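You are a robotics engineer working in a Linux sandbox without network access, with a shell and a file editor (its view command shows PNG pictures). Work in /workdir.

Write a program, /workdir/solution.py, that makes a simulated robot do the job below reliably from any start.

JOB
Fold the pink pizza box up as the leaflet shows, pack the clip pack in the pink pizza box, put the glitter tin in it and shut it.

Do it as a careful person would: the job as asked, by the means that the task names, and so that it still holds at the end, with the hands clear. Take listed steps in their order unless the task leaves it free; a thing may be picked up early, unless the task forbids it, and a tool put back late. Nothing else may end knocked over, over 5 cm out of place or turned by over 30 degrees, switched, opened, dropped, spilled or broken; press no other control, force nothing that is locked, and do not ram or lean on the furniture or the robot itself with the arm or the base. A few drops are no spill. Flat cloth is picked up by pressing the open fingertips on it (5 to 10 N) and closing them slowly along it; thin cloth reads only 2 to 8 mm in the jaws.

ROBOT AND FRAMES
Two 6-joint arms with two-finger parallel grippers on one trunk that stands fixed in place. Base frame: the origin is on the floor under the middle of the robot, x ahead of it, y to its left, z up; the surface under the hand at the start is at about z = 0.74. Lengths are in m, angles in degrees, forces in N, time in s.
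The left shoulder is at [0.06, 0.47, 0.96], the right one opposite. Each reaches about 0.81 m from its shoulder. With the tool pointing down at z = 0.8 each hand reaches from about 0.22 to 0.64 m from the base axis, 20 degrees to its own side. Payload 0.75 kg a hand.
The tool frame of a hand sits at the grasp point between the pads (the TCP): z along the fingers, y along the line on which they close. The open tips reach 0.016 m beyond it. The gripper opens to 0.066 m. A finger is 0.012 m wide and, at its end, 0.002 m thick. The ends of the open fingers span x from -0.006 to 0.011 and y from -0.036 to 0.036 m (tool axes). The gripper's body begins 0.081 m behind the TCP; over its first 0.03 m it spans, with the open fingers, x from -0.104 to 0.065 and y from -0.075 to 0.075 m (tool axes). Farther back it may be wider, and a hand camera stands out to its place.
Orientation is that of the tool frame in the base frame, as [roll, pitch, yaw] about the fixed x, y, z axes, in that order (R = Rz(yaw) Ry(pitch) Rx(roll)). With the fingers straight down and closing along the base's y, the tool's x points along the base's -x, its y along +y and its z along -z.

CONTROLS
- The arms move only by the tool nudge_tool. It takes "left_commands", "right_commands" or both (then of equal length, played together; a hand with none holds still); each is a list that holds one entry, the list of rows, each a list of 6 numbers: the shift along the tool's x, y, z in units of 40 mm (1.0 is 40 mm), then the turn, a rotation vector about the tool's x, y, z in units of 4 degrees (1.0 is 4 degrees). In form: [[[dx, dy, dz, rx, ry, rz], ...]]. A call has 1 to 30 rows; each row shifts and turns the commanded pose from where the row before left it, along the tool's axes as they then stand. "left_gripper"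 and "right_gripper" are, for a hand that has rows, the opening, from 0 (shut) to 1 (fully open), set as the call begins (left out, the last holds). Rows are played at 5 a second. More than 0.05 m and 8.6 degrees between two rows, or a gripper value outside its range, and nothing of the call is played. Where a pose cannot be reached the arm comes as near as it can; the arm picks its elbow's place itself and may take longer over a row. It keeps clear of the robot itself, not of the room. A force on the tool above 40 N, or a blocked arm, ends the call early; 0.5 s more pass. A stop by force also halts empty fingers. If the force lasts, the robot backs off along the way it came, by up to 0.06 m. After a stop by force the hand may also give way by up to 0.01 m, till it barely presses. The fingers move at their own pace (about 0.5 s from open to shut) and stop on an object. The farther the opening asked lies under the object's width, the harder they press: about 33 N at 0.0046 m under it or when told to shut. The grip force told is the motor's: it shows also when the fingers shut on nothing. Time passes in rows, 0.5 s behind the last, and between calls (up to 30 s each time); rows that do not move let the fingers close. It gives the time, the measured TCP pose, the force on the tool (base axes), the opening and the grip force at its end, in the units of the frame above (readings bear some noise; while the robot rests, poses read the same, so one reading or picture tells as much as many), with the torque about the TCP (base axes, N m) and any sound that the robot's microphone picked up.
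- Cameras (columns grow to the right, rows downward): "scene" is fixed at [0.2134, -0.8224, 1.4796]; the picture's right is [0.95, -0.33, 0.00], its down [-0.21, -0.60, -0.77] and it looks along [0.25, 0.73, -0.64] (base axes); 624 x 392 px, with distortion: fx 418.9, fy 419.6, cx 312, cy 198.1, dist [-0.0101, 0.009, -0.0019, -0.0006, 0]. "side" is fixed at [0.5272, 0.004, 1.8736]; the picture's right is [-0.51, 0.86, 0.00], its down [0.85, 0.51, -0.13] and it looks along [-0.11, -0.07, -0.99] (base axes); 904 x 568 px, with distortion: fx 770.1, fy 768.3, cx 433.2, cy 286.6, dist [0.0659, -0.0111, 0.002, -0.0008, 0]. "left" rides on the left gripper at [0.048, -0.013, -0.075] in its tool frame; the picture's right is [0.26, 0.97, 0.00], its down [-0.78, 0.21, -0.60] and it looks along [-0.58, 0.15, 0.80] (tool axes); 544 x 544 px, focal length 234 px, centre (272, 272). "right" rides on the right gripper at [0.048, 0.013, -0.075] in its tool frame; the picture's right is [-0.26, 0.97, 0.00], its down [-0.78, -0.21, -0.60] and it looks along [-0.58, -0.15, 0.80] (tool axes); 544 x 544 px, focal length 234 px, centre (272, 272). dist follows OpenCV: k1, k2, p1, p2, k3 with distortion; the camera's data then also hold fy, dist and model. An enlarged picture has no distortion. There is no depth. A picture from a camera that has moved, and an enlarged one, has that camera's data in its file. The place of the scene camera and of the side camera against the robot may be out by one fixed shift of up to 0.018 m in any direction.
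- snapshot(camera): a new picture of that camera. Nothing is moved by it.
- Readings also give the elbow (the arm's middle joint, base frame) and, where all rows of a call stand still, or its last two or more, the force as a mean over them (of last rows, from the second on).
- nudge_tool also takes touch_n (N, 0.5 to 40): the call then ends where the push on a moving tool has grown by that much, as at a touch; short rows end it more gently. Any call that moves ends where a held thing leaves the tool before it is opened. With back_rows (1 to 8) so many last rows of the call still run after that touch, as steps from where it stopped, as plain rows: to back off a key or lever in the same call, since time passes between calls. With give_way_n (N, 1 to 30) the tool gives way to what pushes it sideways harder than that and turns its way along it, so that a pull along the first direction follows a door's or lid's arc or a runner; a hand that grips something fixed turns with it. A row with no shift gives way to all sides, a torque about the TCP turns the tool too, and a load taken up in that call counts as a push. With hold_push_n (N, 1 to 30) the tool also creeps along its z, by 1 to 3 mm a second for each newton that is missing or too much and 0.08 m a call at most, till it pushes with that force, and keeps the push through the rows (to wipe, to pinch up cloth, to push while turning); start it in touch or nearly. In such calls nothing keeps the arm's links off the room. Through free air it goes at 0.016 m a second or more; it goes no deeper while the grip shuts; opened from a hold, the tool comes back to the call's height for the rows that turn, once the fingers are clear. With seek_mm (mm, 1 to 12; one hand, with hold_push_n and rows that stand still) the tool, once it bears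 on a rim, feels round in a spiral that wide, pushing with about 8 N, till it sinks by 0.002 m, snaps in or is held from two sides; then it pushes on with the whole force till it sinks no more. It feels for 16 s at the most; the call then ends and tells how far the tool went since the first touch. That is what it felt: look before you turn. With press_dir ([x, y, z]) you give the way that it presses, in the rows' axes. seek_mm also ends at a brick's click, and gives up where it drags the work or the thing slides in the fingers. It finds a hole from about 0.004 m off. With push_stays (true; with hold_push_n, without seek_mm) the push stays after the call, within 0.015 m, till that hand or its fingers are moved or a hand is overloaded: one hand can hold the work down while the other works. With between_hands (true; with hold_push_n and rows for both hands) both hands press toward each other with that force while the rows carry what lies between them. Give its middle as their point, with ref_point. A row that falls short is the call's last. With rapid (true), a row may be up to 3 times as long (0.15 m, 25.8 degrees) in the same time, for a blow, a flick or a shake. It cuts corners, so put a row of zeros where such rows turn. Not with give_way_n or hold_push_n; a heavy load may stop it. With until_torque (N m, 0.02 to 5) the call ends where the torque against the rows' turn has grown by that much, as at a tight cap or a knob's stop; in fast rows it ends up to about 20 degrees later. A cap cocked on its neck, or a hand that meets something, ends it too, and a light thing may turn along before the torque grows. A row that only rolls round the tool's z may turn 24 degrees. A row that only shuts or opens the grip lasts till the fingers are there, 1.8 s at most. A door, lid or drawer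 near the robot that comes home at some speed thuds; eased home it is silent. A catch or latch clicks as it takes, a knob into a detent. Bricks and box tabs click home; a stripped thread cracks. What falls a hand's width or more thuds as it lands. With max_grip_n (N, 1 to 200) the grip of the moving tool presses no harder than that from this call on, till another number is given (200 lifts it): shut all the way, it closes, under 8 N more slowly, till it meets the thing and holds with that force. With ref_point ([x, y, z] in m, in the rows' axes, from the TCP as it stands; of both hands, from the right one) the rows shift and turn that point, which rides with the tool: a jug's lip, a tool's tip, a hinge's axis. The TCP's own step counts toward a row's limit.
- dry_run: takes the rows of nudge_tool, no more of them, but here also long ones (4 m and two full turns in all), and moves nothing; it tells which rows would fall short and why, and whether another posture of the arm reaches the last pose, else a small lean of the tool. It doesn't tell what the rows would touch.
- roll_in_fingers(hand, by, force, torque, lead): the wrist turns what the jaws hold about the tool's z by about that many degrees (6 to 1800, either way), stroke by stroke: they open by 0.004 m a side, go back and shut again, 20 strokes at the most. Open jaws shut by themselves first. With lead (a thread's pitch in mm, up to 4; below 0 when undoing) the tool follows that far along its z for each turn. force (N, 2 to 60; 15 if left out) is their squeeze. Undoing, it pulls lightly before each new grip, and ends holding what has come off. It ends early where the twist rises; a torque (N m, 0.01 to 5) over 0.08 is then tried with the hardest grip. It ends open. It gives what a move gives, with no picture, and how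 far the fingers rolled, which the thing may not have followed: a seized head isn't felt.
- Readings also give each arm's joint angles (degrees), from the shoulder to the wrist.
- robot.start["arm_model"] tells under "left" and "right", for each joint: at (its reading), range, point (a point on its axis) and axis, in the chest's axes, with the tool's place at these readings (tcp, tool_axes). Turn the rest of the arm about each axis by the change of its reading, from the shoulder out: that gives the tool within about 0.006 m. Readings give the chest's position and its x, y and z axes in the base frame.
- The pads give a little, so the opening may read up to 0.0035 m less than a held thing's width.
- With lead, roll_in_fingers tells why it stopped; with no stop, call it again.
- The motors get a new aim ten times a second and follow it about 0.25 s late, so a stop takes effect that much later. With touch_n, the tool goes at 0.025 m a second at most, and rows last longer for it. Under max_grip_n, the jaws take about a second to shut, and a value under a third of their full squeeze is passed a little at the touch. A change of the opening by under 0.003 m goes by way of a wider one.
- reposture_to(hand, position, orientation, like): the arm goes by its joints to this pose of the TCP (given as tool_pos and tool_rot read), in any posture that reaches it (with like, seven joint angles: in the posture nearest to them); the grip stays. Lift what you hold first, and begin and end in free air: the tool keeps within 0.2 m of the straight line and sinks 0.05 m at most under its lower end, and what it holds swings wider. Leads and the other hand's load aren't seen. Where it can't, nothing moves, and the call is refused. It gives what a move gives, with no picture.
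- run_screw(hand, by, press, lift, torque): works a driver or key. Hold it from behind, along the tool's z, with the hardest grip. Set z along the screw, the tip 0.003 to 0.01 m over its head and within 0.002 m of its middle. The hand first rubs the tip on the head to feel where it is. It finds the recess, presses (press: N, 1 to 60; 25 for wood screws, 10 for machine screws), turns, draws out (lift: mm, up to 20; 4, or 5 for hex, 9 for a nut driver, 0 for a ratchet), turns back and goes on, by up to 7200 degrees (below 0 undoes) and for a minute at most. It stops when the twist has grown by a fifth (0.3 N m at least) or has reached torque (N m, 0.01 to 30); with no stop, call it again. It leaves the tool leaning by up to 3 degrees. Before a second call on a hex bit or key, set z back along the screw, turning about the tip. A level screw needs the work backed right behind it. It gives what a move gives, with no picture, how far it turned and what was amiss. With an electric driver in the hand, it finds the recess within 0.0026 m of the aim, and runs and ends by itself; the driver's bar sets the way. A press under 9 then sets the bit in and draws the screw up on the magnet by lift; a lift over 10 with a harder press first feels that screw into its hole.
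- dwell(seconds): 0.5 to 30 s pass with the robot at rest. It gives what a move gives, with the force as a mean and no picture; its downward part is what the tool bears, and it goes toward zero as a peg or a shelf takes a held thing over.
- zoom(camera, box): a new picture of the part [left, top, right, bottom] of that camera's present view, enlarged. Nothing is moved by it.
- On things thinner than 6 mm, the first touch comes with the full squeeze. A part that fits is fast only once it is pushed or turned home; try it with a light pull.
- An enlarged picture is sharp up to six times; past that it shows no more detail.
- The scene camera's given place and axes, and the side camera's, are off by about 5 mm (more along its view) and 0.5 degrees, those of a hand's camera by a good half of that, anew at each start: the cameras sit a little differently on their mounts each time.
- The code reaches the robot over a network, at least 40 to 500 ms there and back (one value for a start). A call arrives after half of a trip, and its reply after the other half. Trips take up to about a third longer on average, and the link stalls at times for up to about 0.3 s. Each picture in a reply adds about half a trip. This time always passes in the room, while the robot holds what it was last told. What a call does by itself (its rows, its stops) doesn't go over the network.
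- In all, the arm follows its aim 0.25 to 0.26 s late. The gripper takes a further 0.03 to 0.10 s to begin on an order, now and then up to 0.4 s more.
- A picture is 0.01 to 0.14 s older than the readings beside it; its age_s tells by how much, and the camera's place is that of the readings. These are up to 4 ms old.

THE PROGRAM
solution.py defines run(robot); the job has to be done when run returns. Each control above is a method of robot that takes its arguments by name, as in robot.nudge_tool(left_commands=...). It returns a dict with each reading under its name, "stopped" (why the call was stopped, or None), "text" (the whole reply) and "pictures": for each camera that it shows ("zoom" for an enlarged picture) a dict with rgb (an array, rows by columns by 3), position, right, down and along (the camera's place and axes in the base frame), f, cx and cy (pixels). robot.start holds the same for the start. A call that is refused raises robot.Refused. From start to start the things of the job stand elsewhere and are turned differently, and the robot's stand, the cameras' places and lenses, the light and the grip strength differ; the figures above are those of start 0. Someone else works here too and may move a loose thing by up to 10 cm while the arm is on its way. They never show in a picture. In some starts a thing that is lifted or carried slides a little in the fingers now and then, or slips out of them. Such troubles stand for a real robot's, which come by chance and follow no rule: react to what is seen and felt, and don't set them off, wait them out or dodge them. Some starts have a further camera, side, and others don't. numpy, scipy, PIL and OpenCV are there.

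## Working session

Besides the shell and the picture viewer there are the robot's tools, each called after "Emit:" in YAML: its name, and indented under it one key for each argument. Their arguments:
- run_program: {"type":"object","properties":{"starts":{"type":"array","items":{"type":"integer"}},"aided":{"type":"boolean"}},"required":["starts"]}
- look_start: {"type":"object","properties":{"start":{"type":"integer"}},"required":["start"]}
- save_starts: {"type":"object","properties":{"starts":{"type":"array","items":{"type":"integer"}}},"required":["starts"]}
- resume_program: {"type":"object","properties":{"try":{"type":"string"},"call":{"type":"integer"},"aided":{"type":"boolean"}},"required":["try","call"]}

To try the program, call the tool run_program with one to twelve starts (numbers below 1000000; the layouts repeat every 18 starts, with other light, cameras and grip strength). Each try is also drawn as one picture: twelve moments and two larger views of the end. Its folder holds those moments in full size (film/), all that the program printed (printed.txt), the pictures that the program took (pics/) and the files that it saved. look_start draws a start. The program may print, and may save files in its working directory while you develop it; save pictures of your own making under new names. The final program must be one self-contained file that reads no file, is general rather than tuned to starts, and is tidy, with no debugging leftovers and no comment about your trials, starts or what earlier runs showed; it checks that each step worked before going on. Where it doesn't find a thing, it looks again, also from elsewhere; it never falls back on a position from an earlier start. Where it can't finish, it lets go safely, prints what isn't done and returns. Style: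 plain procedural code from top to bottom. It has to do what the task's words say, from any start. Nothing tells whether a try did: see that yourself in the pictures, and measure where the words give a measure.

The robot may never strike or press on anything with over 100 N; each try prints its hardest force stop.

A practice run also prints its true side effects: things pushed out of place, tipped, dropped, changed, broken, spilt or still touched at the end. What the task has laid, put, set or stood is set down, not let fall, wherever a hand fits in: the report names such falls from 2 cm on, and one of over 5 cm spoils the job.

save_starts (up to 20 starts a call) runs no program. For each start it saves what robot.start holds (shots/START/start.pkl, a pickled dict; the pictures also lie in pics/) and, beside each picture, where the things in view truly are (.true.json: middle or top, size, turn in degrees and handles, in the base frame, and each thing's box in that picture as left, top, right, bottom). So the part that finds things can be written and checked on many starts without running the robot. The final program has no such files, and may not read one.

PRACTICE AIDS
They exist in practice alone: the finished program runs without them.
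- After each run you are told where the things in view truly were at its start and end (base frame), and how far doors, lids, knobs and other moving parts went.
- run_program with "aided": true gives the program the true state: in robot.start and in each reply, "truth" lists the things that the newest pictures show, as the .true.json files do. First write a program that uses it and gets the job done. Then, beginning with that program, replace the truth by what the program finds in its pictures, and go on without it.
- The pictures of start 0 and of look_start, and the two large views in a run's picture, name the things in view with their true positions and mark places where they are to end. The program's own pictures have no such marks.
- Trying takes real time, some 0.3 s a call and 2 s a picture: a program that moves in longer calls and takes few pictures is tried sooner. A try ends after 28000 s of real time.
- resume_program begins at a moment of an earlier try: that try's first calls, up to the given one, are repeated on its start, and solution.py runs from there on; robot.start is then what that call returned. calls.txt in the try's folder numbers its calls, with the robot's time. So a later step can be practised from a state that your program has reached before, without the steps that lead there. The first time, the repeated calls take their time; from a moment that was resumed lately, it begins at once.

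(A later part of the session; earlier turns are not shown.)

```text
truly, parts that move: pink pizza box right front ear turns from 90 (shut) to 0 (open) degrees: -0 at the start, -50.6 to 172 on the way, 89.6 at the end; pink pizza box right side turns from 90 (shut) to 0 (open) degrees: 0 at the start, 0 to 153 on the way, 89.5 at the end; pink pizza box front wall turns from 90 (shut) to 0 (open) degrees: -0 at the start, -0.7 to 90.7 on the way, 89.5 at the end; pink pizza box wall top turns from 90 (shut) to 0 (open) degrees: -0 at the start, -0.4 to 97.8 on the way, 82 at the end; pink pizza box inner wall turns from 90 (shut) to 0 (open) degrees: 0 at the start, 0 to 108.8 on the way, 97.1 at the end; pink pizza box right back ear turns from 90 (shut) to 0 (open) degrees: 0 at the start, -50.6 to 169.5 on the way, 93 at the end; pink pizza box left front ear turns from 90 (shut) to 0 (open) degrees: -0 at the start, -26.5 to 164.2 on the way, 89.6 at the end; pink pizza box back wall turns from 90 (shut) to 0 (open) degrees: -0 at the start, -3 to 90.7 on the way, 90.2 at the end
The box is folded, packed and shut.

start 235: the program ran to its end; ended at 722 s after 548 calls; force stops 1, the hardest at 40 N; side effects: none; picture: runs/047_start235/film.png
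truly, at the start (base frame, m): pink pizza box middle [0.286, -0.103, 0.741], turned 168.0 degrees; clip pack middle [0.366, 0.236, 0.754], turned 136.0 degrees; pink pizza box inside top [0.286, -0.105, 0.743], turned 168.0 degrees; glitter tin middle [0.459, 0.32, 0.754], turned 122.0 degrees; pink pizza box left side middle [0.41, -0.129, 0.741], turned to 0.0 degrees (shut 90.0, open 0.0); goods tray middle [0.406, 0.273, 0.745], turned 132.0 degrees; pink pizza box front wall middle [0.313, 0.025, 0.741], turned to -0.0 degrees (shut 90.0, open 0.0); pink pizza box left front ear middle [0.437, 0.0, 0.741], turned to -0.0 degrees (shut 90.0, open 0.0); pink pizza box back wall middle [0.259, -0.232, 0.741], turned to -0.0 degrees (shut 90.0, open 0.0); pink pizza box wall top middle [0.319, 0.053, 0.741], turned to -0.0 degrees (shut 90.0, open 0.0); pink pizza box left back ear middle [0.383, -0.257, 0.741], turned to 0.0 degrees (shut 90.0, open 0.0); pink pizza box right side middle [0.163, -0.077, 0.741], turned to 0.0 degrees (shut 90.0, open 0.0); pink pizza box inner wall middle [0.325, 0.079, 0.741], turned to 0.0 degrees (shut 90.0, open 0.0); pink pizza box right front ear middle [0.19, 0.052, 0.741], turned to -0.0 degrees (shut 90.0, open 0.0); pink pizza box lid middle [0.233, -0.355, 0.741], turned to 0.0 degrees (shut 90.0, open 0.0); pink pizza box left lid wing middle [0.347, -0.382, 0.741], turned to 0.0 degrees (shut 90.0, open 0.0)
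truly, at the end (base frame, m): pink pizza box middle [0.402, -0.09, 0.741], turned -178.0 degrees; clip pack middle [0.359, -0.085, 0.753], turned -178.0 degrees; pink pizza box inside top [0.402, -0.091, 0.743], turned -178.0 degrees; glitter tin middle [0.441, -0.056, 0.753], turned -162.0 degrees; goods tray middle [0.406, 0.273, 0.745], turned 132.0 degrees; pink pizza box wall top middle [0.399, 0.014, 0.791], turned to 82.0 degrees (shut 90.0, open 0.0); pink pizza box right front ear middle [0.327, 0.012, 0.766], turned to 89.6 degrees (shut 90.0, open 0.0); pink pizza box front wall middle [0.399, 0.017, 0.766], turned to 89.5 degrees (shut 90.0, open 0.0); pink pizza box inner wall middle [0.399, 0.01, 0.767], turned to 97.1 degrees (shut 90.0, open 0.0); pink pizza box lid flap middle [0.399, 0.006, 0.764], turned to 88.2 degrees (shut 90.0, open 0.0); pink pizza box back wall middle [0.405, -0.196, 0.766], turned to 89.9 degrees (shut 90.0, open 0.0); pink pizza box left front ear middle [0.472, 0.016, 0.766], turned to 89.6 degrees (shut 90.0, open 0.0); pink pizza box left back ear middle [0.479, -0.19, 0.766], turned to 91.2 degrees (shut 90.0, open 0.0); pink pizza box lid middle [0.402, -0.095, 0.787], turned to 92.0 degrees (shut 90.0, open 0.0); pink pizza box right side middle [0.301, -0.092, 0.766], turned to 89.9 degrees (shut 90.0, open 0.0); pink pizza box right lid wing middle [0.305, -0.095, 0.768], turned to 90.3 degrees (shut 90.0, open 0.0)
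truly, parts that move: pink pizza box left side turns from 90 (shut) to 0 (open) degrees: 0 at the start, 0 to 148.4 on the way, 89.5 at the end; pink pizza box front wall turns from 90 (shut) to 0 (open) degrees: -0 at the start, -0.9 to 90.7 on the way, 89.5 at the end; pink pizza box left front ear turns from 90 (shut) to 0 (open) degrees: -0 at the start, -27.7 to 163.9 on the way, 89.6 at the end; pink pizza box back wall turns from 90 (shut) to 0 (open) degrees: -0 at the start, -3.1 to 90.6 on the way, 89.9 at the end; pink pizza box wall top turns from 90 (shut) to 0 (open) degrees: -0 at the start, -0.5 to 97.6 on the way, 82 at the end; pink pizza box left back ear turns from 90 (shut) to 0 (open) degrees: 0 at the start, -27.9 to 168.8 on the way, 91.2 at the end; pink pizza box right side turns from 90 (shut) to 0 (open) degrees: 0 at the start, 0 to 153.7 on the way, 89.9 at the end; pink pizza box inner wall turns from 90 (shut) to 0 (open) degrees: 0 at the start, 0 to 107.9 on the way, 97.1 at the end
The box is folded, packed and shut.

start 236: the program ran to its end; ended at 795 s after 546 calls; force stops 5, the hardest at 44 N; side effects: none; picture: runs/047_start236/film.png
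truly, at the start (base frame, m): pink pizza box middle [0.368, -0.097, 0.741], turned 177.0 degrees; clip pack middle [0.38, 0.23, 0.754], turned -146.0 degrees; pink pizza box inside top [0.368, -0.099, 0.743], turned 177.0 degrees; glitter tin middle [0.318, 0.338, 0.754], turned -160.0 degrees; pink pizza box right side middle [0.242, -0.091, 0.741], turned to 0.0 degrees (shut 90.0, open 0.0); pink pizza box front wall middle [0.374, 0.034, 0.741], turned to -0.0 degrees (shut 90.0, open 0.0); pink pizza box wall top middle [0.375, 0.062, 0.741], turned to -0.0 degrees (shut 90.0, open 0.0); pink pizza box right front ear middle [0.248, 0.041, 0.741], turned to -0.0 degrees (shut 90.0, open 0.0); pink pizza box left side middle [0.494, -0.103, 0.741], turned to 0.0 degrees (shut 90.0, open 0.0); pink pizza box back wall middle [0.362, -0.228, 0.741], turned to -0.0 degrees (shut 90.0, open 0.0); pink pizza box inner wall middle [0.377, 0.089, 0.741], turned to 0.0 degrees (shut 90.0, open 0.0); pink pizza box left front ear middle [0.5, 0.029, 0.741], turned to -0.0 degrees (shut 90.0, open 0.0); pink pizza box right back ear middle [0.236, -0.222, 0.741], turned to 0.0 degrees (shut 90.0, open 0.0); goods tray middle [0.353, 0.278, 0.745], turned -150.0 degrees; pink pizza box left back ear middle [0.488, -0.234, 0.741], turned to 0.0 degrees (shut 90.0, open 0.0); box leaflet middle [0.668, -0.049, 0.873], turned -95.0 degrees
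truly, at the end (base frame, m): pink pizza box middle [0.4, -0.093, 0.741], turned -178.0 degrees; clip pack middle [0.356, -0.092, 0.753], turned 2.0 degrees; pink pizza box inside top [0.4, -0.095, 0.743], turned -178.0 degrees; glitter tin middle [0.44, -0.057, 0.753], turned -83.0 degrees; goods tray middle [0.353, 0.278, 0.745], turned -150.0 degrees; pink pizza box wall top middle [0.396, 0.01, 0.791], turned to 82.9 degrees (shut 90.0, open 0.0); pink pizza box right front ear middle [0.324, 0.007, 0.766], turned to 89.6 degrees (shut 90.0, open 0.0); pink pizza box front wall middle [0.396, 0.013, 0.766], turned to 89.5 degrees (shut 90.0, open 0.0); pink pizza box inner wall middle [0.396, 0.006, 0.767], turned to 96.2 degrees (shut 90.0, open 0.0); pink pizza box right back ear middle [0.33, -0.2, 0.766], turned to 89.6 degrees (shut 90.0, open 0.0); pink pizza box lid flap middle [0.396, 0.003, 0.764], turned to 88.5 degrees (shut 90.0, open 0.0); pink pizza box back wall middle [0.404, -0.2, 0.766], turned to 89.9 degrees (shut 90.0, open 0.0); pink pizza box left front ear middle [0.468, 0.013, 0.765], turned to 89.6 degrees (shut 90.0, open 0.0); pink pizza box left back ear middle [0.477, -0.194, 0.765], turned to 89.6 degrees (shut 90.0, open 0.0); pink pizza box lid middle [0.4, -0.098, 0.788], turned to 91.7 degrees (shut 90.0, open 0.0); pink pizza box right side middle [0.298, -0.097, 0.766], turned to 89.8 degrees (shut 90.0, open 0.0)
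truly, parts that move: pink pizza box right side turns from 90 (shut) to 0 (open) degrees: 0 at the start, 0 to 150.4 on the way, 89.8 at the end; pink pizza box front wall turns from 90 (shut) to 0 (open) degrees: -0 at the start, -0.2 to 90.7 on the way, 89.5 at the end; pink pizza box wall top turns from 90 (shut) to 0 (open) degrees: -0 at the start, -0.5 to 98.3 on the way, 82.9 at the end; pink pizza box right front ear turns from 90 (shut) to 0 (open) degrees: -0 at the start, -34.1 to 172 on the way, 89.6 at the end; pink pizza box left side turns from 90 (shut) to 0 (open) degrees: 0 at the start, 0 to 148 on the way, 91.1 at the end; pink pizza box back wall turns from 90 (shut) to 0 (open) degrees: -0 at the start, -3 to 90.6 on the way, 89.9 at the end; pink pizza box inner wall turns from 90 (shut) to 0 (open) degrees: 0 at the start, 0 to 108.5 on the way, 96.2 at the end; pink pizza box left front ear turns from 90 (shut) to 0 (open) degrees: -0 at the start, -26.5 to 169.1 on the way, 89.6 at the end
The box is folded, packed and shut.

start 237: the program ran to its end; ended at 749 s after 556 calls; force stops 4, the hardest at 48 N; side effects: none; picture: runs/047_start237/film.png
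truly, at the start (base frame, m): pink pizza box middle [0.468, -0.133, 0.741], turned 177.0 degrees; clip pack middle [0.53, 0.217, 0.754], turned 76.0 degrees; pink pizza box inside top [0.468, -0.135, 0.743], turned 177.0 degrees; glitter tin middle [0.649, 0.178, 0.754], turned 62.0 degrees; pink pizza box right side middle [0.342, -0.126, 0.741], turned to 0.0 degrees (shut 90.0, open 0.0); pink pizza box right back ear middle [0.335, -0.256, 0.741], turned to 0.0 degrees (shut 90.0, open 0.0); pink pizza box back wall middle [0.46, -0.264, 0.741], turned to -0.0 degrees (shut 90.0, open 0.0); pink pizza box right lid wing middle [0.337, -0.387, 0.741], turned to 0.0 degrees (shut 90.0, open 0.0); pink pizza box right front ear middle [0.35, 0.006, 0.741], turned to -0.0 degrees (shut 90.0, open 0.0); pink pizza box lid middle [0.453, -0.39, 0.741], turned to 0.0 degrees (shut 90.0, open 0.0); pink pizza box front wall middle [0.475, -0.002, 0.741], turned to -0.0 degrees (shut 90.0, open 0.0); pink pizza box left side middle [0.594, -0.14, 0.741], turned to 0.0 degrees (shut 90.0, open 0.0); pink pizza box left back ear middle [0.586, -0.271, 0.741], turned to 0.0 degrees (shut 90.0, open 0.0); pink pizza box wall top middle [0.477, 0.026, 0.741], turned to -0.0 degrees (shut 90.0, open 0.0); pink pizza box inner wall middle [0.479, 0.053, 0.741], turned to 0.0 degrees (shut 90.0, open 0.0); pink pizza box left lid wing middle [0.569, -0.4, 0.741], turned to 0.0 degrees (shut 90.0, open 0.0)
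truly, at the end (base frame, m): pink pizza box middle [0.403, -0.088, 0.741], turned -177.0 degrees; clip pack middle [0.358, -0.086, 0.753], turned 3.0 degrees; pink pizza box inside top [0.403, -0.09, 0.743], turned -177.0 degrees; glitter tin middle [0.441, -0.053, 0.753], turned 44.0 degrees; pink pizza box wall top middle [0.398, 0.015, 0.791], turned to 82.8 degrees (shut 90.0, open 0.0); pink pizza box right front ear middle [0.326, 0.012, 0.766], turned to 89.6 degrees (shut 90.0, open 0.0); pink pizza box front wall middle [0.398, 0.019, 0.766], turned to 89.5 degrees (shut 90.0, open 0.0); pink pizza box inner wall middle [0.398, 0.012, 0.767], turned to 96.3 degrees (shut 90.0, open 0.0); pink pizza box lid flap middle [0.399, 0.008, 0.764], turned to 88.6 degrees (shut 90.0, open 0.0); pink pizza box right back ear middle [0.334, -0.195, 0.766], turned to 89.7 degrees (shut 90.0, open 0.0); pink pizza box back wall middle [0.408, -0.194, 0.766], turned to 90.1 degrees (shut 90.0, open 0.0); pink pizza box left front ear middle [0.471, 0.019, 0.766], turned to 89.6 degrees (shut 90.0, open 0.0); pink pizza box left back ear middle [0.482, -0.188, 0.766], turned to 89.7 degrees (shut 90.0, open 0.0); goods tray middle [0.582, 0.2, 0.745], turned 72.0 degrees; pink pizza box lid middle [0.403, -0.093, 0.787], turned to 91.7 degrees (shut 90.0, open 0.0); pink pizza box right side middle [0.301, -0.093, 0.766], turned to 89.5 degrees (shut 90.0, open 0.0)
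truly, parts that move: pink pizza box right side turns from 90 (shut) to 0 (open) degrees: 0 at the start, 0 to 147.6 on the way, 89.5 at the end; pink pizza box right back ear turns from 90 (shut) to 0 (open) degrees: 0 at the start, -28.4 to 169.4 on the way, 89.7 at the end; pink pizza box back wall turns from 90 (shut) to 0 (open) degrees: -0 at the start, -3.1 to 90.6 on the way, 90.1 at the end; pink pizza box right lid wing turns from 90 (shut) to 0 (open) degrees: 0 at the start, 0 to 166.2 on the way, 91 at the end; pink pizza box right front ear turns from 90 (shut) to 0 (open) degrees: -0 at the start, -28.3 to 171.9 on the way, 89.6 at the end; pink pizza box lid turns from 90 (shut) to 0 (open) degrees: 0 at the start, -1.8 to 91.7 on the way, 91.7 at the end; pink pizza box front wall turns from 90 (shut) to 0 (open) degrees: -0 at the start, -0.6 to 91.2 on the way, 89.5 at the end; pink pizza box left side turns from 90 (shut) to 0 (open) degrees: 0 at the start, 0 to 148.6 on the way, 89.6 at the end
The box is folded, packed and shut.

start 238: the program ran to its end; ended at 829 s after 521 calls; force stops 1, the hardest at 40 N; side effects: none; picture: runs/047_start238/film.png
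truly, at the start (base frame, m): pink pizza box middle [0.376, -0.162, 0.741], turned -160.0 degrees; clip pack middle [0.384, 0.262, 0.754], turned -2.0 degrees; pink pizza box inside top [0.376, -0.164, 0.743], turned -160.0 degrees; glitter tin middle [0.372, 0.138, 0.754], turned -16.0 degrees; goods tray middle [0.379, 0.208, 0.745], turned -6.0 degrees; pink pizza box inner wall middle [0.312, 0.013, 0.741], turned to 0.0 degrees (shut 90.0, open 0.0); pink pizza box wall top middle [0.321, -0.013, 0.741], turned to -0.0 degrees (shut 90.0, open 0.0); pink pizza box front wall middle [0.331, -0.039, 0.741], turned to -0.0 degrees (shut 90.0, open 0.0); pink pizza box left front ear middle [0.449, 0.005, 0.741], turned to -0.0 degrees (shut 90.0, open 0.0); pink pizza box back wall middle [0.42, -0.286, 0.741], turned to -0.0 degrees (shut 90.0, open 0.0); pink pizza box right side middle [0.257, -0.206, 0.741], turned to 0.0 degrees (shut 90.0, open 0.0); pink pizza box right back ear middle [0.302, -0.328, 0.741], turned to 0.0 degrees (shut 90.0, open 0.0); pink pizza box left side middle [0.494, -0.119, 0.741], turned to 0.0 degrees (shut 90.0, open 0.0); pink pizza box right front ear middle [0.212, -0.081, 0.741], turned to -0.0 degrees (shut 90.0, open 0.0); pink pizza box left back ear middle [0.539, -0.242, 0.741], turned to 0.0 degrees (shut 90.0, open 0.0); pink pizza box lid middle [0.464, -0.404, 0.741], turned to 0.0 degrees (shut 90.0, open 0.0)
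truly, at the end (base frame, m): pink pizza box middle [0.397, -0.094, 0.741], turned -178.0 degrees; clip pack middle [0.355, -0.089, 0.753], turned -178.0 degrees; pink pizza box inside top [0.397, -0.096, 0.743], turned -178.0 degrees; glitter tin middle [0.438, -0.06, 0.753], turned 62.0 degrees; goods tray middle [0.379, 0.208, 0.745], turned -6.0 degrees; pink pizza box wall top middle [0.393, 0.009, 0.791], turned to 80.6 degrees (shut 90.0, open 0.0); pink pizza box right front ear middle [0.321, 0.006, 0.766], turned to 89.6 degrees (shut 90.0, open 0.0); pink pizza box front wall middle [0.393, 0.013, 0.766], turned to 89.5 degrees (shut 90.0, open 0.0); pink pizza box inner wall middle [0.393, 0.006, 0.768], turned to 98.4 degrees (shut 90.0, open 0.0); pink pizza box right back ear middle [0.328, -0.2, 0.766], turned to 90.2 degrees (shut 90.0, open 0.0); pink pizza box lid flap middle [0.393, 0.002, 0.765], turned to 88.7 degrees (shut 90.0, open 0.0); pink pizza box back wall middle [0.402, -0.201, 0.766], turned to 90.0 degrees (shut 90.0, open 0.0); pink pizza box left front ear middle [0.465, 0.012, 0.766], turned to 89.6 degrees (shut 90.0, open 0.0); pink pizza box left back ear middle [0.476, -0.194, 0.766], turned to 89.6 degrees (shut 90.0, open 0.0); pink pizza box lid middle [0.398, -0.099, 0.788], turned to 91.6 degrees (shut 90.0, open 0.0); pink pizza box right side middle [0.296, -0.098, 0.766], turned to 90.1 degrees (shut 90.0, open 0.0)
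truly, parts that move: pink pizza box inner wall turns from 90 (shut) to 0 (open) degrees: 0 at the start, 0 to 108.6 on the way, 98.4 at the end; pink pizza box wall top turns from 90 (shut) to 0 (open) degrees: -0 at the start, -0.4 to 98.1 on the way, 80.6 at the end; pink pizza box front wall turns from 90 (shut) to 0 (open) degrees: -0 at the start, -0.4 to 91 on the way, 89.5 at the end; pink pizza box left front ear turns from 90 (shut) to 0 (open) degrees: -0 at the start, -26.6 to 166.4 on the way, 89.6 at the end; pink pizza box back wall turns from 90 (shut) to 0 (open) degrees: -0 at the start, -3.1 to 90.6 on the way, 90 at the end; pink pizza box right side turns from 90 (shut) to 0 (open) degrees: 0 at the start, 0 to 148.4 on the way, 90.1 at the end; pink pizza box right back ear turns from 90 (shut) to 0 (open) degrees: 0 at the start, -32.7 to 172 on the way, 90.2 at the end; pink pizza box left side turns from 90 (shut) to 0 (open) degrees: 0 at the start, 0 to 147.3 on the way, 89.5 at the end
The box is folded, packed and shut.

start 239: the program ran to its end; ended at 776 s after 590 calls; force stops 2, the hardest at 42 N; side effects: none; picture: runs/047_start239/film.png
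truly, at the start (base frame, m): pink pizza box middle [0.357, -0.105, 0.741], turned -175.0 degrees; clip pack middle [0.447, 0.214, 0.754], turned 115.0 degrees; pink pizza box inside top [0.357, -0.106, 0.743], turned -175.0 degrees; glitter tin middle [0.564, 0.258, 0.754], turned 101.0 degrees; pink pizza box back wall middle [0.369, -0.235, 0.741], turned to -0.0 degrees (shut 90.0, open 0.0); pink pizza box left back ear middle [0.494, -0.223, 0.741], turned to 0.0 degrees (shut 90.0, open 0.0); pink pizza box left side middle [0.482, -0.093, 0.741], turned to 0.0 degrees (shut 90.0, open 0.0); pink pizza box right back ear middle [0.244, -0.246, 0.741], turned to 0.0 degrees (shut 90.0, open 0.0); pink pizza box right side middle [0.231, -0.116, 0.741], turned to 0.0 degrees (shut 90.0, open 0.0); pink pizza box inner wall middle [0.339, 0.081, 0.741], turned to 0.0 degrees (shut 90.0, open 0.0); goods tray middle [0.499, 0.234, 0.745], turned 111.0 degrees; pink pizza box wall top middle [0.342, 0.054, 0.741], turned to -0.0 degrees (shut 90.0, open 0.0); pink pizza box lid middle [0.381, -0.361, 0.741], turned to 0.0 degrees (shut 90.0, open 0.0); pink pizza box front wall middle [0.345, 0.026, 0.741], turned to -0.0 degrees (shut 90.0, open 0.0); pink pizza box left front ear middle [0.47, 0.039, 0.741], turned to -0.0 degrees (shut 90.0, open 0.0); pink pizza box left lid wing middle [0.497, -0.353, 0.741], turned to 0.0 degrees (shut 90.0, open 0.0)
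truly, at the end (base frame, m): pink pizza box middle [0.393, -0.089, 0.741], turned -178.0 degrees; clip pack middle [0.352, -0.087, 0.753], turned -178.0 degrees; pink pizza box inside top [0.393, -0.091, 0.743], turned -178.0 degrees; glitter tin middle [0.435, -0.055, 0.753], turned 133.0 degrees; pink pizza box wall top middle [0.389, 0.015, 0.791], turned to 82.2 degrees (shut 90.0, open 0.0); pink pizza box right front ear middle [0.317, 0.012, 0.766], turned to 89.6 degrees (shut 90.0, open 0.0); pink pizza box front wall middle [0.389, 0.018, 0.766], turned to 89.5 degrees (shut 90.0, open 0.0); goods tray middle [0.499, 0.234, 0.745], turned 111.0 degrees; pink pizza box inner wall middle [0.39, 0.011, 0.767], turned to 96.9 degrees (shut 90.0, open 0.0); pink pizza box lid flap middle [0.39, 0.007, 0.764], turned to 86.8 degrees (shut 90.0, open 0.0); pink pizza box right back ear middle [0.323, -0.195, 0.766], turned to 89.5 degrees (shut 90.0, open 0.0); pink pizza box back wall middle [0.397, -0.196, 0.766], turned to 88.6 degrees (shut 90.0, open 0.0); pink pizza box left front ear middle [0.462, 0.017, 0.766], turned to 89.6 degrees (shut 90.0, open 0.0); pink pizza box left back ear middle [0.471, -0.19, 0.766], turned to 89.5 degrees (shut 90.0, open 0.0); pink pizza box lid middle [0.393, -0.095, 0.787], turned to 93.2 degrees (shut 90.0, open 0.0); pink pizza box right side middle [0.292, -0.093, 0.766], turned to 89.5 degrees (shut 90.0, open 0.0)
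truly, parts that move: pink pizza box back wall turns from 90 (shut) to 0 (open) degrees: -0 at the start, -0.1 to 90.6 on the way, 88.6 at the end; pink pizza box left back ear turns from 90 (shut) to 0 (open) degrees: 0 at the start, -22.2 to 165.5 on the way, 89.5 at the end; pink pizza box left side turns from 90 (shut) to 0 (open) degrees: 0 at the start, 0 to 146.5 on the way, 89.5 at the end; pink pizza box right back ear turns from 90 (shut) to 0 (open) degrees: 0 at the start, -46.1 to 170.7 on the way, 89.5 at the end; pink pizza box right side turns from 90 (shut) to 0 (open) degrees: 0 at the start, 0 to 151.6 on the way, 89.5 at the end; pink pizza box inner wall turns from 90 (shut) to 0 (open) degrees: 0 at the start, 0 to 108.7 on the way, 96.9 at the end; pink pizza box wall top turns from 90 (shut) to 0 (open) degrees: -0 at the start, -0.5 to 98.6 on the way, 82.2 at the end; pink pizza box lid turns from 90 (shut) to 0 (open) degrees: 0 at the start, -2.8 to 93.2 on the way, 93.2 at the end
The box is folded, packed and shut.

start 240: the program ran to its end; ended at 731 s after 542 calls; force stops 4, the hardest at 44 N; side effects: none; picture: runs/047_start240/film.png
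truly, at the start (base frame, m): pink pizza box middle [0.311, -0.076, 0.741], turned -157.0 degrees; clip pack middle [0.344, 0.34, 0.754], turned 58.0 degrees; pink pizza box inside top [0.311, -0.077, 0.743], turned -157.0 degrees; glitter tin middle [0.445, 0.266, 0.754], turned 44.0 degrees; pink pizza box left side middle [0.427, -0.026, 0.741], turned to 0.0 degrees (shut 90.0, open 0.0); pink pizza box front wall middle [0.259, 0.045, 0.741], turned to -0.0 degrees (shut 90.0, open 0.0); pink pizza box left front ear middle [0.374, 0.096, 0.741], turned to -0.0 degrees (shut 90.0, open 0.0); pink pizza box wall top middle [0.248, 0.071, 0.741], turned to -0.0 degrees (shut 90.0, open 0.0); pink pizza box inner wall middle [0.237, 0.096, 0.741], turned to 0.0 degrees (shut 90.0, open 0.0); pink pizza box back wall middle [0.363, -0.196, 0.741], turned to -0.0 degrees (shut 90.0, open 0.0); goods tray middle [0.388, 0.308, 0.745], turned 54.0 degrees; pink pizza box left back ear middle [0.478, -0.146, 0.741], turned to 0.0 degrees (shut 90.0, open 0.0); pink pizza box right side middle [0.195, -0.125, 0.741], turned to 0.0 degrees (shut 90.0, open 0.0); pink pizza box right back ear middle [0.247, -0.245, 0.741], turned to 0.0 degrees (shut 90.0, open 0.0); box leaflet middle [0.649, -0.142, 0.873], turned -84.0 degrees; pink pizza box lid middle [0.412, -0.312, 0.741], turned to 0.0 degrees (shut 90.0, open 0.0)
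truly, at the end (base frame, m): pink pizza box middle [0.399, -0.094, 0.741], turned -178.0 degrees; clip pack middle [0.356, -0.093, 0.753], turned -178.0 degrees; glitter tin middle [0.436, -0.058, 0.753], turned 122.0 degrees; goods tray middle [0.388, 0.307, 0.745], turned 54.0 degrees; pink pizza box wall top middle [0.395, 0.009, 0.791], turned to 82.8 degrees (shut 90.0, open 0.0); pink pizza box right front ear middle [0.323, 0.006, 0.766], turned to 89.6 degrees (shut 90.0, open 0.0); pink pizza box front wall middle [0.395, 0.012, 0.766], turned to 89.5 degrees (shut 90.0, open 0.0); pink pizza box inner wall middle [0.396, 0.005, 0.767], turned to 96.3 degrees (shut 90.0, open 0.0); pink pizza box lid flap middle [0.396, 0.001, 0.764], turned to 86.3 degrees (shut 90.0, open 0.0); pink pizza box right back ear middle [0.328, -0.2, 0.766], turned to 90.4 degrees (shut 90.0, open 0.0); pink pizza box back wall middle [0.403, -0.202, 0.766], turned to 88.3 degrees (shut 90.0, open 0.0); pink pizza box left front ear middle [0.468, 0.011, 0.766], turned to 89.6 degrees (shut 90.0, open 0.0); pink pizza box left back ear middle [0.477, -0.195, 0.766], turned to 89.5 degrees (shut 90.0, open 0.0); pink pizza box lid middle [0.399, -0.101, 0.787], turned to 93.6 degrees (shut 90.0, open 0.0); pink pizza box right side middle [0.297, -0.098, 0.766], turned to 89.5 degrees (shut 90.0, open 0.0); pink pizza box right lid wing middle [0.302, -0.101, 0.768], turned to 89.6 degrees (shut 90.0, open 0.0)
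truly, parts that move: pink pizza box left side turns from 90 (shut) to 0 (open) degrees: 0 at the start, 0 to 146.6 on the way, 89.5 at the end; pink pizza box front wall turns from 90 (shut) to 0 (open) degrees: -0 at the start, -0.1 to 90.8 on the way, 89.5 at the end; pink pizza box left front ear turns from 90 (shut) to 0 (open) degrees: -0 at the start, -24.2 to 166.3 on the way, 89.6 at the end; pink pizza box wall top turns from 90 (shut) to 0 (open) degrees: -0 at the start, -0.5 to 98.8 on the way, 82.8 at the end; pink pizza box inner wall turns from 90 (shut) to 0 (open) degrees: 0 at the start, 0 to 108.9 on the way, 96.3 at the end; pink pizza box back wall turns from 90 (shut) to 0 (open) degrees: -0 at the start, -3.1 to 90.6 on the way, 88.3 at the end; pink pizza box left back ear turns from 90 (shut) to 0 (open) degrees: 0 at the start, -24.5 to 168.4 on the way, 89.5 at the end; pink pizza box right side turns from 90 (shut) to 0 (open) degrees: 0 at the start, 0 to 150.4 on the way, 89.5 at the end
The box is folded, packed and shut.

start 241: the program ran to its end; ended at 828 s after 577 calls; force stops 1, the hardest at 40 N; side effects: none; picture: runs/047_start241/film.png
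truly, at the start (base frame, m): pink pizza box middle [0.302, -0.176, 0.741], turned -171.0 degrees; clip pack middle [0.33, 0.13, 0.754], turned -154.0 degrees; pink pizza box inside top [0.302, -0.178, 0.743], turned -171.0 degrees; glitter tin middle [0.283, 0.245, 0.754], turned -168.0 degrees; pink pizza box left back ear middle [0.446, -0.286, 0.741], turned to 0.0 degrees (shut 90.0, open 0.0); pink pizza box left lid wing middle [0.456, -0.416, 0.741], turned to 0.0 degrees (shut 90.0, open 0.0); pink pizza box back wall middle [0.322, -0.306, 0.741], turned to -0.0 degrees (shut 90.0, open 0.0); pink pizza box left side middle [0.426, -0.157, 0.741], turned to 0.0 degrees (shut 90.0, open 0.0); box leaflet middle [0.686, -0.292, 0.873], turned -95.0 degrees; pink pizza box lid middle [0.341, -0.431, 0.741], turned to 0.0 degrees (shut 90.0, open 0.0); pink pizza box inner wall middle [0.273, 0.008, 0.741], turned to 0.0 degrees (shut 90.0, open 0.0); pink pizza box wall top middle [0.277, -0.019, 0.741], turned to -0.0 degrees (shut 90.0, open 0.0); goods tray middle [0.309, 0.181, 0.745], turned -158.0 degrees; pink pizza box front wall middle [0.282, -0.046, 0.741], turned to -0.0 degrees (shut 90.0, open 0.0); pink pizza box right back ear middle [0.197, -0.325, 0.741], turned to 0.0 degrees (shut 90.0, open 0.0); pink pizza box lid flap middle [0.359, -0.551, 0.741], turned to 0.0 degrees (shut 90.0, open 0.0)
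truly, at the end (base frame, m): pink pizza box middle [0.399, -0.09, 0.741], turned -178.0 degrees; clip pack middle [0.354, -0.084, 0.753], turned 1.0 degrees; pink pizza box inside top [0.399, -0.091, 0.743], turned -178.0 degrees; glitter tin middle [0.438, -0.054, 0.753], turned -90.0 degrees; goods tray middle [0.309, 0.181, 0.745], turned -158.0 degrees; pink pizza box wall top middle [0.395, 0.014, 0.791], turned to 81.0 degrees (shut 90.0, open 0.0); pink pizza box right front ear middle [0.323, 0.011, 0.766], turned to 89.6 degrees (shut 90.0, open 0.0); pink pizza box front wall middle [0.395, 0.017, 0.766], turned to 89.5 degrees (shut 90.0, open 0.0); pink pizza box inner wall middle [0.395, 0.01, 0.767], turned to 98.1 degrees (shut 90.0, open 0.0); pink pizza box lid flap middle [0.395, 0.006, 0.764], turned to 87.4 degrees (shut 90.0, open 0.0); pink pizza box right back ear middle [0.329, -0.196, 0.766], turned to 89.5 degrees (shut 90.0, open 0.0); pink pizza box back wall middle [0.403, -0.197, 0.766], turned to 89.2 degrees (shut 90.0, open 0.0); pink pizza box left front ear middle [0.467, 0.016, 0.766], turned to 89.6 degrees (shut 90.0, open 0.0); pink pizza box left back ear middle [0.477, -0.19, 0.766], turned to 89.5 degrees (shut 90.0, open 0.0); pink pizza box lid middle [0.399, -0.095, 0.787], turned to 92.7 degrees (shut 90.0, open 0.0); pink pizza box right side middle [0.298, -0.094, 0.766], turned to 89.9 degrees (shut 90.0, open 0.0)
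truly, parts that move: pink pizza box left back ear turns from 90 (shut) to 0 (open) degrees: 0 at the start, -26 to 167.1 on the way, 89.5 at the end; pink pizza box left lid wing turns from 90 (shut) to 0 (open) degrees: 0 at the start, 0 to 163.6 on the way, 88.8 at the end; pink pizza box back wall turns from 90 (shut) to 0 (open) degrees: -0 at the start, -0.6 to 90.6 on the way, 89.2 at the end; pink pizza box left side turns from 90 (shut) to 0 (open) degrees: 0 at the start, 0 to 147.8 on the way, 89.5 at the end; pink pizza box lid turns from 90 (shut) to 0 (open) degrees: 0 at the start, -2.8 to 92.7 on the way, 92.7 at the end; pink pizza box inner wall turns from 90 (shut) to 0 (open) degrees: 0 at the start, 0 to 109.2 on the way, 98.1 at the end; pink pizza box wall top turns from 90 (shut) to 0 (open) degrees: -0 at the start, -0.3 to 97 on the way, 81 at the end; pink pizza box front wall turns from 90 (shut) to 0 (open) degrees: -0 at the start, -0.5 to 90.6 on the way, 89.5 at the end
Setback at the side walls: a side wall leans outward.
The box is folded, packed and shut.

start 242: the program ran to its end; ended at 198 s after 136 calls; force stops 2, the hardest at 52 N; side effects: none; picture: runs/047_start242/film.png
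truly, at the start (base frame, m): pink pizza box middle [0.28, -0.071, 0.741], turned -169.0 degrees; clip pack middle [0.404, 0.322, 0.754], turned -70.0 degrees; pink pizza box inside top [0.281, -0.073, 0.743], turned -169.0 degrees; glitter tin middle [0.284, 0.287, 0.754], turned -84.0 degrees; goods tray middle [0.351, 0.306, 0.745], turned -74.0 degrees; pink pizza box front wall middle [0.255, 0.058, 0.741], turned to -0.0 degrees (shut 90.0, open 0.0); pink pizza box wall top middle [0.25, 0.085, 0.741], turned to -0.0 degrees (shut 90.0, open 0.0); pink pizza box left side middle [0.404, -0.047, 0.741], turned to 0.0 degrees (shut 90.0, open 0.0); pink pizza box left front ear middle [0.379, 0.083, 0.741], turned to -0.0 degrees (shut 90.0, open 0.0); pink pizza box inner wall middle [0.245, 0.112, 0.741], turned to 0.0 degrees (shut 90.0, open 0.0); pink pizza box right side middle [0.156, -0.095, 0.741], turned to 0.0 degrees (shut 90.0, open 0.0); pink pizza box back wall middle [0.305, -0.2, 0.741], turned to -0.0 degrees (shut 90.0, open 0.0); pink pizza box left back ear middle [0.429, -0.175, 0.741], turned to 0.0 degrees (shut 90.0, open 0.0); pink pizza box right back ear middle [0.182, -0.223, 0.741], turned to 0.0 degrees (shut 90.0, open 0.0); box leaflet middle [0.638, -0.065, 0.873], turned -80.0 degrees; pink pizza box lid middle [0.329, -0.323, 0.741], turned to 0.0 degrees (shut 90.0, open 0.0)
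truly, at the end (base frame, m): pink pizza box middle [0.255, -0.07, 0.741], turned -175.0 degrees; clip pack middle [0.404, 0.322, 0.754], turned -70.0 degrees; pink pizza box inside top [0.255, -0.072, 0.743], turned -175.0 degrees; glitter tin middle [0.284, 0.287, 0.754], turned -84.0 degrees; pink pizza box lid flap middle [0.291, -0.448, 0.741], turned to 0.0 degrees (shut 90.0, open 0.0); pink pizza box lid middle [0.28, -0.327, 0.742], turned to -0.1 degrees (shut 90.0, open 0.0); goods tray middle [0.351, 0.306, 0.745], turned -74.0 degrees; pink pizza box left front ear middle [0.359, 0.073, 0.761], turned to -0.0 degrees (shut 90.0, open 0.0); pink pizza box left lid wing middle [0.396, -0.319, 0.742], turned to 0.0 degrees (shut 90.0, open 0.0); pink pizza box inner wall middle [0.237, 0.115, 0.742], turned to 0.1 degrees (shut 90.0, open 0.0); pink pizza box wall top middle [0.24, 0.088, 0.742], turned to -0.1 degrees (shut 90.0, open 0.0); pink pizza box front wall middle [0.243, 0.06, 0.742], turned to 0.3 degrees (shut 90.0, open 0.0); pink pizza box right lid wing middle [0.164, -0.341, 0.742], turned to 0.0 degrees (shut 90.0, open 0.0); pink pizza box left back ear middle [0.383, -0.189, 0.761], turned to 0.1 degrees (shut 90.0, open 0.0); pink pizza box back wall middle [0.268, -0.201, 0.742], turned to 0.1 degrees (shut 90.0, open 0.0); pink pizza box left side middle [0.371, -0.059, 0.761], turned to 52.2 degrees (shut 90.0, open 0.0)
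truly, parts that move: pink pizza box front wall turns from 90 (shut) to 0 (open) degrees: -0 at the start, -0.1 to 0.3 on the way, 0.3 at the end; pink pizza box wall top turns from 90 (shut) to 0 (open) degrees: -0 at the start, -0.3 to -0 on the way, -0.1 at the end; pink pizza box left side turns from 90 (shut) to 0 (open) degrees: 0 at the start, 0 to 99.4 on the way, 52.2 at the end; pink pizza box left front ear turns from 90 (shut) to 0 (open) degrees: -0 at the start, -0 to -0 on the way, -0 at the end; pink pizza box inner wall turns from 90 (shut) to 0 (open) degrees: 0 at the start, 0 to 0.3 on the way, 0.1 at the end; pink pizza box right side turns from 90 (shut) to 0 (open) degrees: 0 at the start, 0 to 0.1 on the way, 0.1 at the end; pink pizza box back wall turns from 90 (shut) to 0 (open) degrees: -0 at the start, -0 to 0.2 on the way, 0.1 at the end; pink pizza box left back ear turns from 90 (shut) to 0 (open) degrees: 0 at the start, 0 to 0.1 on the way, 0.1 at the end
Setback at the side walls: the right hand has no hold on the far.
Setback at the side walls: the box is not seen clearly.
Setback at the side walls: the right hand cannot reach its work.
Setback at the side walls: the box is not seen clearly.
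Not done: the side walls; the front ears; the front wall; the inner wall and its tabs; the back ears; the back wall; the lid's wings and flap; packing the clip pack; putting in the glitter tin; shutting the lid.

start 243: the program ran to its end; ended at 796 s after 573 calls; force stops 2, the hardest at 44 N; side effects: none; picture: runs/047_start243/film.png
truly, at the start (base frame, m): pink pizza box middle [0.342, -0.159, 0.741], turned 161.0 degrees; clip pack middle [0.538, 0.189, 0.754], turned -101.0 degrees; pink pizza box inside top [0.341, -0.16, 0.743], turned 161.0 degrees; glitter tin middle [0.418, 0.221, 0.754], turned -115.0 degrees; pink pizza box front wall middle [0.384, -0.034, 0.741], turned to -0.0 degrees (shut 90.0, open 0.0); pink pizza box right side middle [0.223, -0.118, 0.741], turned to 0.0 degrees (shut 90.0, open 0.0); pink pizza box inner wall middle [0.402, 0.018, 0.741], turned to 0.0 degrees (shut 90.0, open 0.0); pink pizza box wall top middle [0.393, -0.008, 0.741], turned to -0.0 degrees (shut 90.0, open 0.0); pink pizza box right front ear middle [0.266, 0.007, 0.741], turned to 0.0 degrees (shut 90.0, open 0.0); pink pizza box left side middle [0.461, -0.2, 0.741], turned to 0.0 degrees (shut 90.0, open 0.0); pink pizza box back wall middle [0.299, -0.283, 0.741], turned to -0.0 degrees (shut 90.0, open 0.0); pink pizza box left front ear middle [0.504, -0.074, 0.741], turned to -0.0 degrees (shut 90.0, open 0.0); goods tray middle [0.485, 0.203, 0.745], turned -105.0 degrees; pink pizza box right back ear middle [0.18, -0.242, 0.741], turned to 0.0 degrees (shut 90.0, open 0.0); pink pizza box left back ear middle [0.419, -0.323, 0.741], turned to 0.0 degrees (shut 90.0, open 0.0); pink pizza box lid middle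 [0.259, -0.402, 0.741], turned to -0.0 degrees (shut 90.0, open 0.0)
truly, at the end (base frame, m): pink pizza box middle [0.395, -0.099, 0.741], turned -179.0 degrees; clip pack middle [0.352, -0.098, 0.753], turned -179.0 degrees; glitter tin middle [0.436, -0.064, 0.753], turned -38.0 degrees; goods tray middle [0.485, 0.203, 0.745], turned -105.0 degrees; pink pizza box wall top middle [0.393, 0.005, 0.791], turned to 83.2 degrees (shut 90.0, open 0.0); pink pizza box right front ear middle [0.32, 0.003, 0.766], turned to 89.6 degrees (shut 90.0, open 0.0); pink pizza box front wall middle [0.392, 0.008, 0.766], turned to 89.5 degrees (shut 90.0, open 0.0); pink pizza box inner wall middle [0.393, 0.001, 0.767], turned to 95.9 degrees (shut 90.0, open 0.0); pink pizza box right back ear middle [0.323, -0.204, 0.766], turned to 89.6 degrees (shut 90.0, open 0.0); pink pizza box lid flap middle [0.393, -0.002, 0.764], turned to 88.5 degrees (shut 90.0, open 0.0); pink pizza box back wall middle [0.397, -0.205, 0.766], turned to 90.1 degrees (shut 90.0, open 0.0); pink pizza box left front ear middle [0.465, 0.006, 0.766], turned to 89.6 degrees (shut 90.0, open 0.0); pink pizza box left back ear middle [0.471, -0.2, 0.766], turned to 89.6 degrees (shut 90.0, open 0.0); pink pizza box lid middle [0.395, -0.103, 0.787], turned to 91.8 degrees (shut 90.0, open 0.0); pink pizza box right side middle [0.293, -0.101, 0.766], turned to 90.0 degrees (shut 90.0, open 0.0); pink pizza box right lid wing middle [0.298, -0.103, 0.768], turned to 91.5 degrees (shut 90.0, open 0.0)
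truly, parts that move: pink pizza box front wall turns from 90 (shut) to 0 (open) degrees: -0 at the start, -0.2 to 90.6 on the way, 89.5 at the end; pink pizza box right side turns from 90 (shut) to 0 (open) degrees: 0 at the start, 0 to 159.1 on the way, 90 at the end; pink pizza box inner wall turns from 90 (shut) to 0 (open) degrees: 0 at the start, 0 to 109.4 on the way, 95.9 at the end; pink pizza box wall top turns from 90 (shut) to 0 (open) degrees: -0 at the start, -0.5 to 97.5 on the way, 83.2 at the end; pink pizza box right front ear turns from 90 (shut) to 0 (open) degrees: 0 at the start, -64 to 172 on the way, 89.6 at the end; pink pizza box left side turns from 90 (shut) to 0 (open) degrees: 0 at the start, 0 to 148.6 on the way, 90 at the end; pink pizza box back wall turns from 90 (shut) to 0 (open) degrees: -0 at the start, -0.3 to 90.6 on the way, 90.1 at the end; pink pizza box left front ear turns from 90 (shut) to 0 (open) degrees: -0 at the start, -27.5 to 167.1 on the way, 89.6 at the end
The box is folded, packed and shut.
```

```bash
cd /workdir; cut -c1-150 runs/047_start242/log.txt | tail -n +24
```

```text
ease_off n49 t66 r 122,-62,16 e1,-2,-3 F-2,-3,3 w65.6  B271,-74,8
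ease_off n50 t67 r 124,-61,49 e0,-1,-5 F-3,-2,1 w65.7  B271,-74,8
rise n51 t69 r 124,-60,124 e0,0,-6 F-0,2,-2 w65.7  B271,-74,8
SEEN n52 r 90/93 P272,-78,9 d1,-4 far=30(30) 0.1s
bear n53 t71 r 117,-61,10 e-2,-1,-5 F0,0,2 w65.7  B271,-74,8
bear n54 t72 r 117,-61,1 e-2,-1,-2 F-5,-3,23 w65.8  B271,-74,8
stroke n55 t73 r 114,-61,1 e-1,-1,-2 F1,0,21 w57.6  B272,-74,9
CUT n56 row 7 (right hand): the held thing left the tool; the commanded pose is no
stroke n57 t77 l 51,188,7 e-1,-1,0 F1,-4,15 w65.7 far=84 B270,-73,8
stroke n57 t77 r 107,-63,16 e0,0,0 F0,-1,5 w38.5  B270,-73,8
ease_off n58 t78 r 103,-64,17 e2,-4,-2 F7,4,3 w38.5  B267,-73,7
ease_off n59 t79 r 113,-64,16 e-3,-4,-4 F-5,-6,20 w64.8 far=46 B263,-73,6
ease_off n60 t81 r 117,-60,48 e-2,-0,-6 F-2,-2,0 w65.4  B263,-73,6
rise n61 t82 r 117,-59,124 e-2,1,-6 F-0,0,-2 w65.4  B263,-73,6
SEEN n62 r 91/92 P265,-79,7 d3,-6 far=47(46) ffe=-0(-0) fbe=1(0) 0.2s
TIGHT right stroke_tool 11 room 13 ease 0.08
bear n63 t84 r 106,-61,11 e-3,-1,-5 F0,1,1 w65.4  B263,-73,6
bear n64 t86 r 106,-61,3 e-4,-1,-1 F-7,-6,28 w64.6  B263,-73,6
stroke n65 t87 r 103,-61,3 e-3,-1,-2 F3,1,14 w55.8 far=48 B264,-73,7
NOTE n66  right hand out of reach, approached as far as the arm can: row 5 (row 5: the arm can't take that pose from thi
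stroke n66 t89 r 92,-61,11 e0,0,0 F-2,-1,14 w33.1 far=98 B264,-73,7
ease_off n67 t90 r 91,-62,11 e-1,-2,-3 F4,3,8 w32.7  B264,-73,7
ease_off n68 t91 r 104,-61,12 e-5,-1,-4 F-6,-4,27 w66.4 far=41 B259,-73,5
ease_off n69 t92 r 102,-66,41 e-7,-6,-15 F0,-0,-2 w65.8  B259,-73,5
rise n70 t93 r 105,-65,115 e-5,-5,-15 F1,1,-2 w65.8  B259,-73,5
SEEN n71 r 92/98 P260,-79,5 d1,-6 far=41(41) ffe=-0(-0) fbe=2(0)~3 0.2s
TIGHT right stroke_tool 11 room 8 ease 0.16
bear n72 t95 r 105,-69,3 e-8,-9,-13 F-2,-2,7 w65.5  B259,-73,5
CUT n73 row 4 (right hand): the force on the tool passed its limit at 52 N (the re
bear n74 t98 l 52,191,6 e-2,-0,-0 F-1,1,22 w65.8  B259,-73,5
bear n74 t98 r 106,-68,3 e0,0,0 F-3,-1,2 w65.4  B259,-73,5
CUT n75 row 3 (right hand): the force on the tool passed its limit at 46 N (the re
stroke n76 t99 l 53,191,7 e-1,-0,0 F-1,1,17 w65.8 far=42 B260,-73,5
stroke n76 t99 r 110,-69,3 e1,-1,-0 F1,1,2 w59.0  B260,-73,5
ease_off n77 t100 r 110,-68,3 e0,-8,-4 F-6,-8,12 w58.9  B260,-73,5
ease_off n78 t102 r 109,-67,3 e-5,-7,-4 F-10,-11,16 w63.5  B260,-73,5
ease_off n79 t103 r 112,-61,51 e-2,-1,-4 F1,0,-1 w65.6  B260,-73,5
rise n80 t104 r 114,-61,127 e0,-1,-3 F2,1,-1 w65.6  B260,-73,5
SEEN n81 r 90/98 P260,-79,6 d1,-6 far=41(42) ffe=1(-0) fbe=-0(0)~3 0.4s
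TIGHT right stroke_tool 11 room 9 ease 0.15
bear n82 t106 r 112,-61,14 e-2,-1,-2 F1,-1,1 w65.6  B260,-73,5
bear n83 t108 r 112,-61,2 e-2,-1,-2 F-4,-2,21 w65.9  B260,-73,5
stroke n84 t109 r 107,-61,3 e-3,-1,-2 F1,-0,20 w52.3 far=49 B261,-73,6
NOTE n85  right hand out of reach, approached as far as the arm can: row 6 (row 6: the arm can't take that pose from thi
stroke n85 t112 r 98,-62,11 e0,0,0 F2,2,14 w31.2 far=93 B259,-73,5
ease_off n86 t113 r 94,-64,9 e-1,-4,-4 F4,3,11 w29.3 far=95 B258,-73,5
ease_off n87 t114 r 108,-63,11 e-5,-3,-4 F-4,-5,32 w65.2 far=52 B254,-73,4
ease_off n88 t115 r 103,-69,35 e-11,-9,-21 F1,1,-2 w66.1  B254,-73,4
rise n89 t116 r 106,-66,109 e-7,-6,-21 F-0,0,-2 w66.1  B254,-73,4
SEEN n90 r 88/92 P255,-78,4 d1,-6 far=53(52) ffe=-0(-0) fbe=1(0) 0.2s
rise n91 t119 l 54,193,109 e0,1,-1 F-1,0,-2 w65.8  B253,-71,4
hold_wall n93 t121 r 119,-36,24 e-0,-1,-0 F-2,-2,1 w49.8  B253,-71,4
hold_wall n94 t123 r 121,-30,31 e1,5,6 F-4,-3,11 w8.2 far=65 B255,-71,5
!! Setback at the side walls: the right hand has no hold on the far.
!!   run > side_walls > tow > hold_wall > check_hold
release n96 t126 r 121,-34,26 e1,1,1 F-2,-1,3 w65.9 far=52 B255,-70,5
release n97 t127 r 119,-54,54 e-0,-1,-1 F3,1,-2 w65.9  B255,-70,5
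rise n98 t128 r 119,-53,108 e-1,-0,-2 F0,0,-2 w65.9  B255,-70,5
UNSEEN n101 r 166/175 P256,-74,6 d1,-5 far=52(52)~3 near=90(0)~8 0.2s
UNSEEN n103 r 149/203 P256,-74,6 d1,-5 far=52(52) near=90(0)~8 1.1s
UNSEEN n105 r 79/126 P256,-74,6 d2,-5 far=51(52)~3 near=77(0) 1.1s
UNSEEN n107 r 196/216 P256,-74,6 d1,-4 far=52~3 near=84(0)~8 0.2s
UNSEEN n109 r 70/94 P255,-74,6 d1,-5 far=52(52) near=72(0)~8 1.1s
UNSEEN n109 r 166/174 P256,-74,6 d1,-5 far=52(52)~3 near=96(0)~8 0.2s
UNSEEN n109 r 149/203 P256,-74,6 d1,-5 far=52(52) near=90(0)~8 1.2s
UNSEEN n109 r 110/170 P254,-75,6 d-1,-5 far=36(52)~4 near=86(0) 1.1s
UNSEEN n109 r 196/216 P256,-74,6 d1,-4 far=52(52)~3 near=84(0)~8 0.2s
UNSEEN n109 r 70/95 P256,-74,6 d1,-5 far=52(52) near=78(0)~8 1.1s
!! Setback at the side walls: the box is not seen clearly.
!!   run > side_walls > look
UNSEEN n113 r 166/176 P256,-73,6 d2,-3 far=53(52)~3 near=90(0)~8 0.2s
UNSEEN n115 r 153/213 P256,-74,6 d1,-5 far=51(52) near=90(0)~8 1.2s
UNSEEN n117 r 78/125 P256,-74,6 d2,-5 far=51(52)~3 near=77(0) 1.1s
UNSEEN n119 r 198/217 P255,-74,6 d1,-5 far=52~3 near=84(0)~8 0.2s
SEEN n121 r 98/129 P256,-74,6 d2,-5 far=49(52)~3 near=96(0) 1.0s
!! Setback at the side walls: the right hand cannot reach its work.
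!!   run > side_walls > tow > hold_wall > easiest
UNSEEN n126 r 163/167 P256,-74,6 d1,-5 far=52(52)~3 near=90(0)~8 0.2s
UNSEEN n128 r 150/213 P255,-75,6 d1,-5 far=52(52) near=90(0)~8 1.1s
UNSEEN n130 r 81/129 P256,-74,6 d2,-5 far=51(52)~3 near=84(0) 1.1s
UNSEEN n132 r 197/216 P256,-74,6 d1,-5 far=52~3 near=84(0)~8 0.2s
UNSEEN n134 r 70/95 P256,-74,6 d2,-5 far=51 near=78(0)~8 1.2s
UNSEEN n134 r 163/167 P256,-74,6 d1,-5 far=52~3 near=90(0)~8 0.2s
UNSEEN n134 r 151/213 P255,-75,6 d1,-5 far=52 near=90(0)~8 1.2s
UNSEEN n134 r 112/174 P254,-74,6 d-1,-5 far=37~4 near=87(0) 1.1s
UNSEEN n134 r 198/217 P256,-74,6 d2,-5 far=52~3 near=84(0)~8 0.2s
UNSEEN n134 r 70/94 P256,-74,6 d2,-5 far=51 near=72(0)~8 1.2s
!! Setback at the side walls: the box is not seen clearly.
!!   run > side_walls > look
!! Not done: the side walls; the front ears; the front wall; the inner wall and its tabs; the back ears; the back wall; the lid's wings and flap; pack
```

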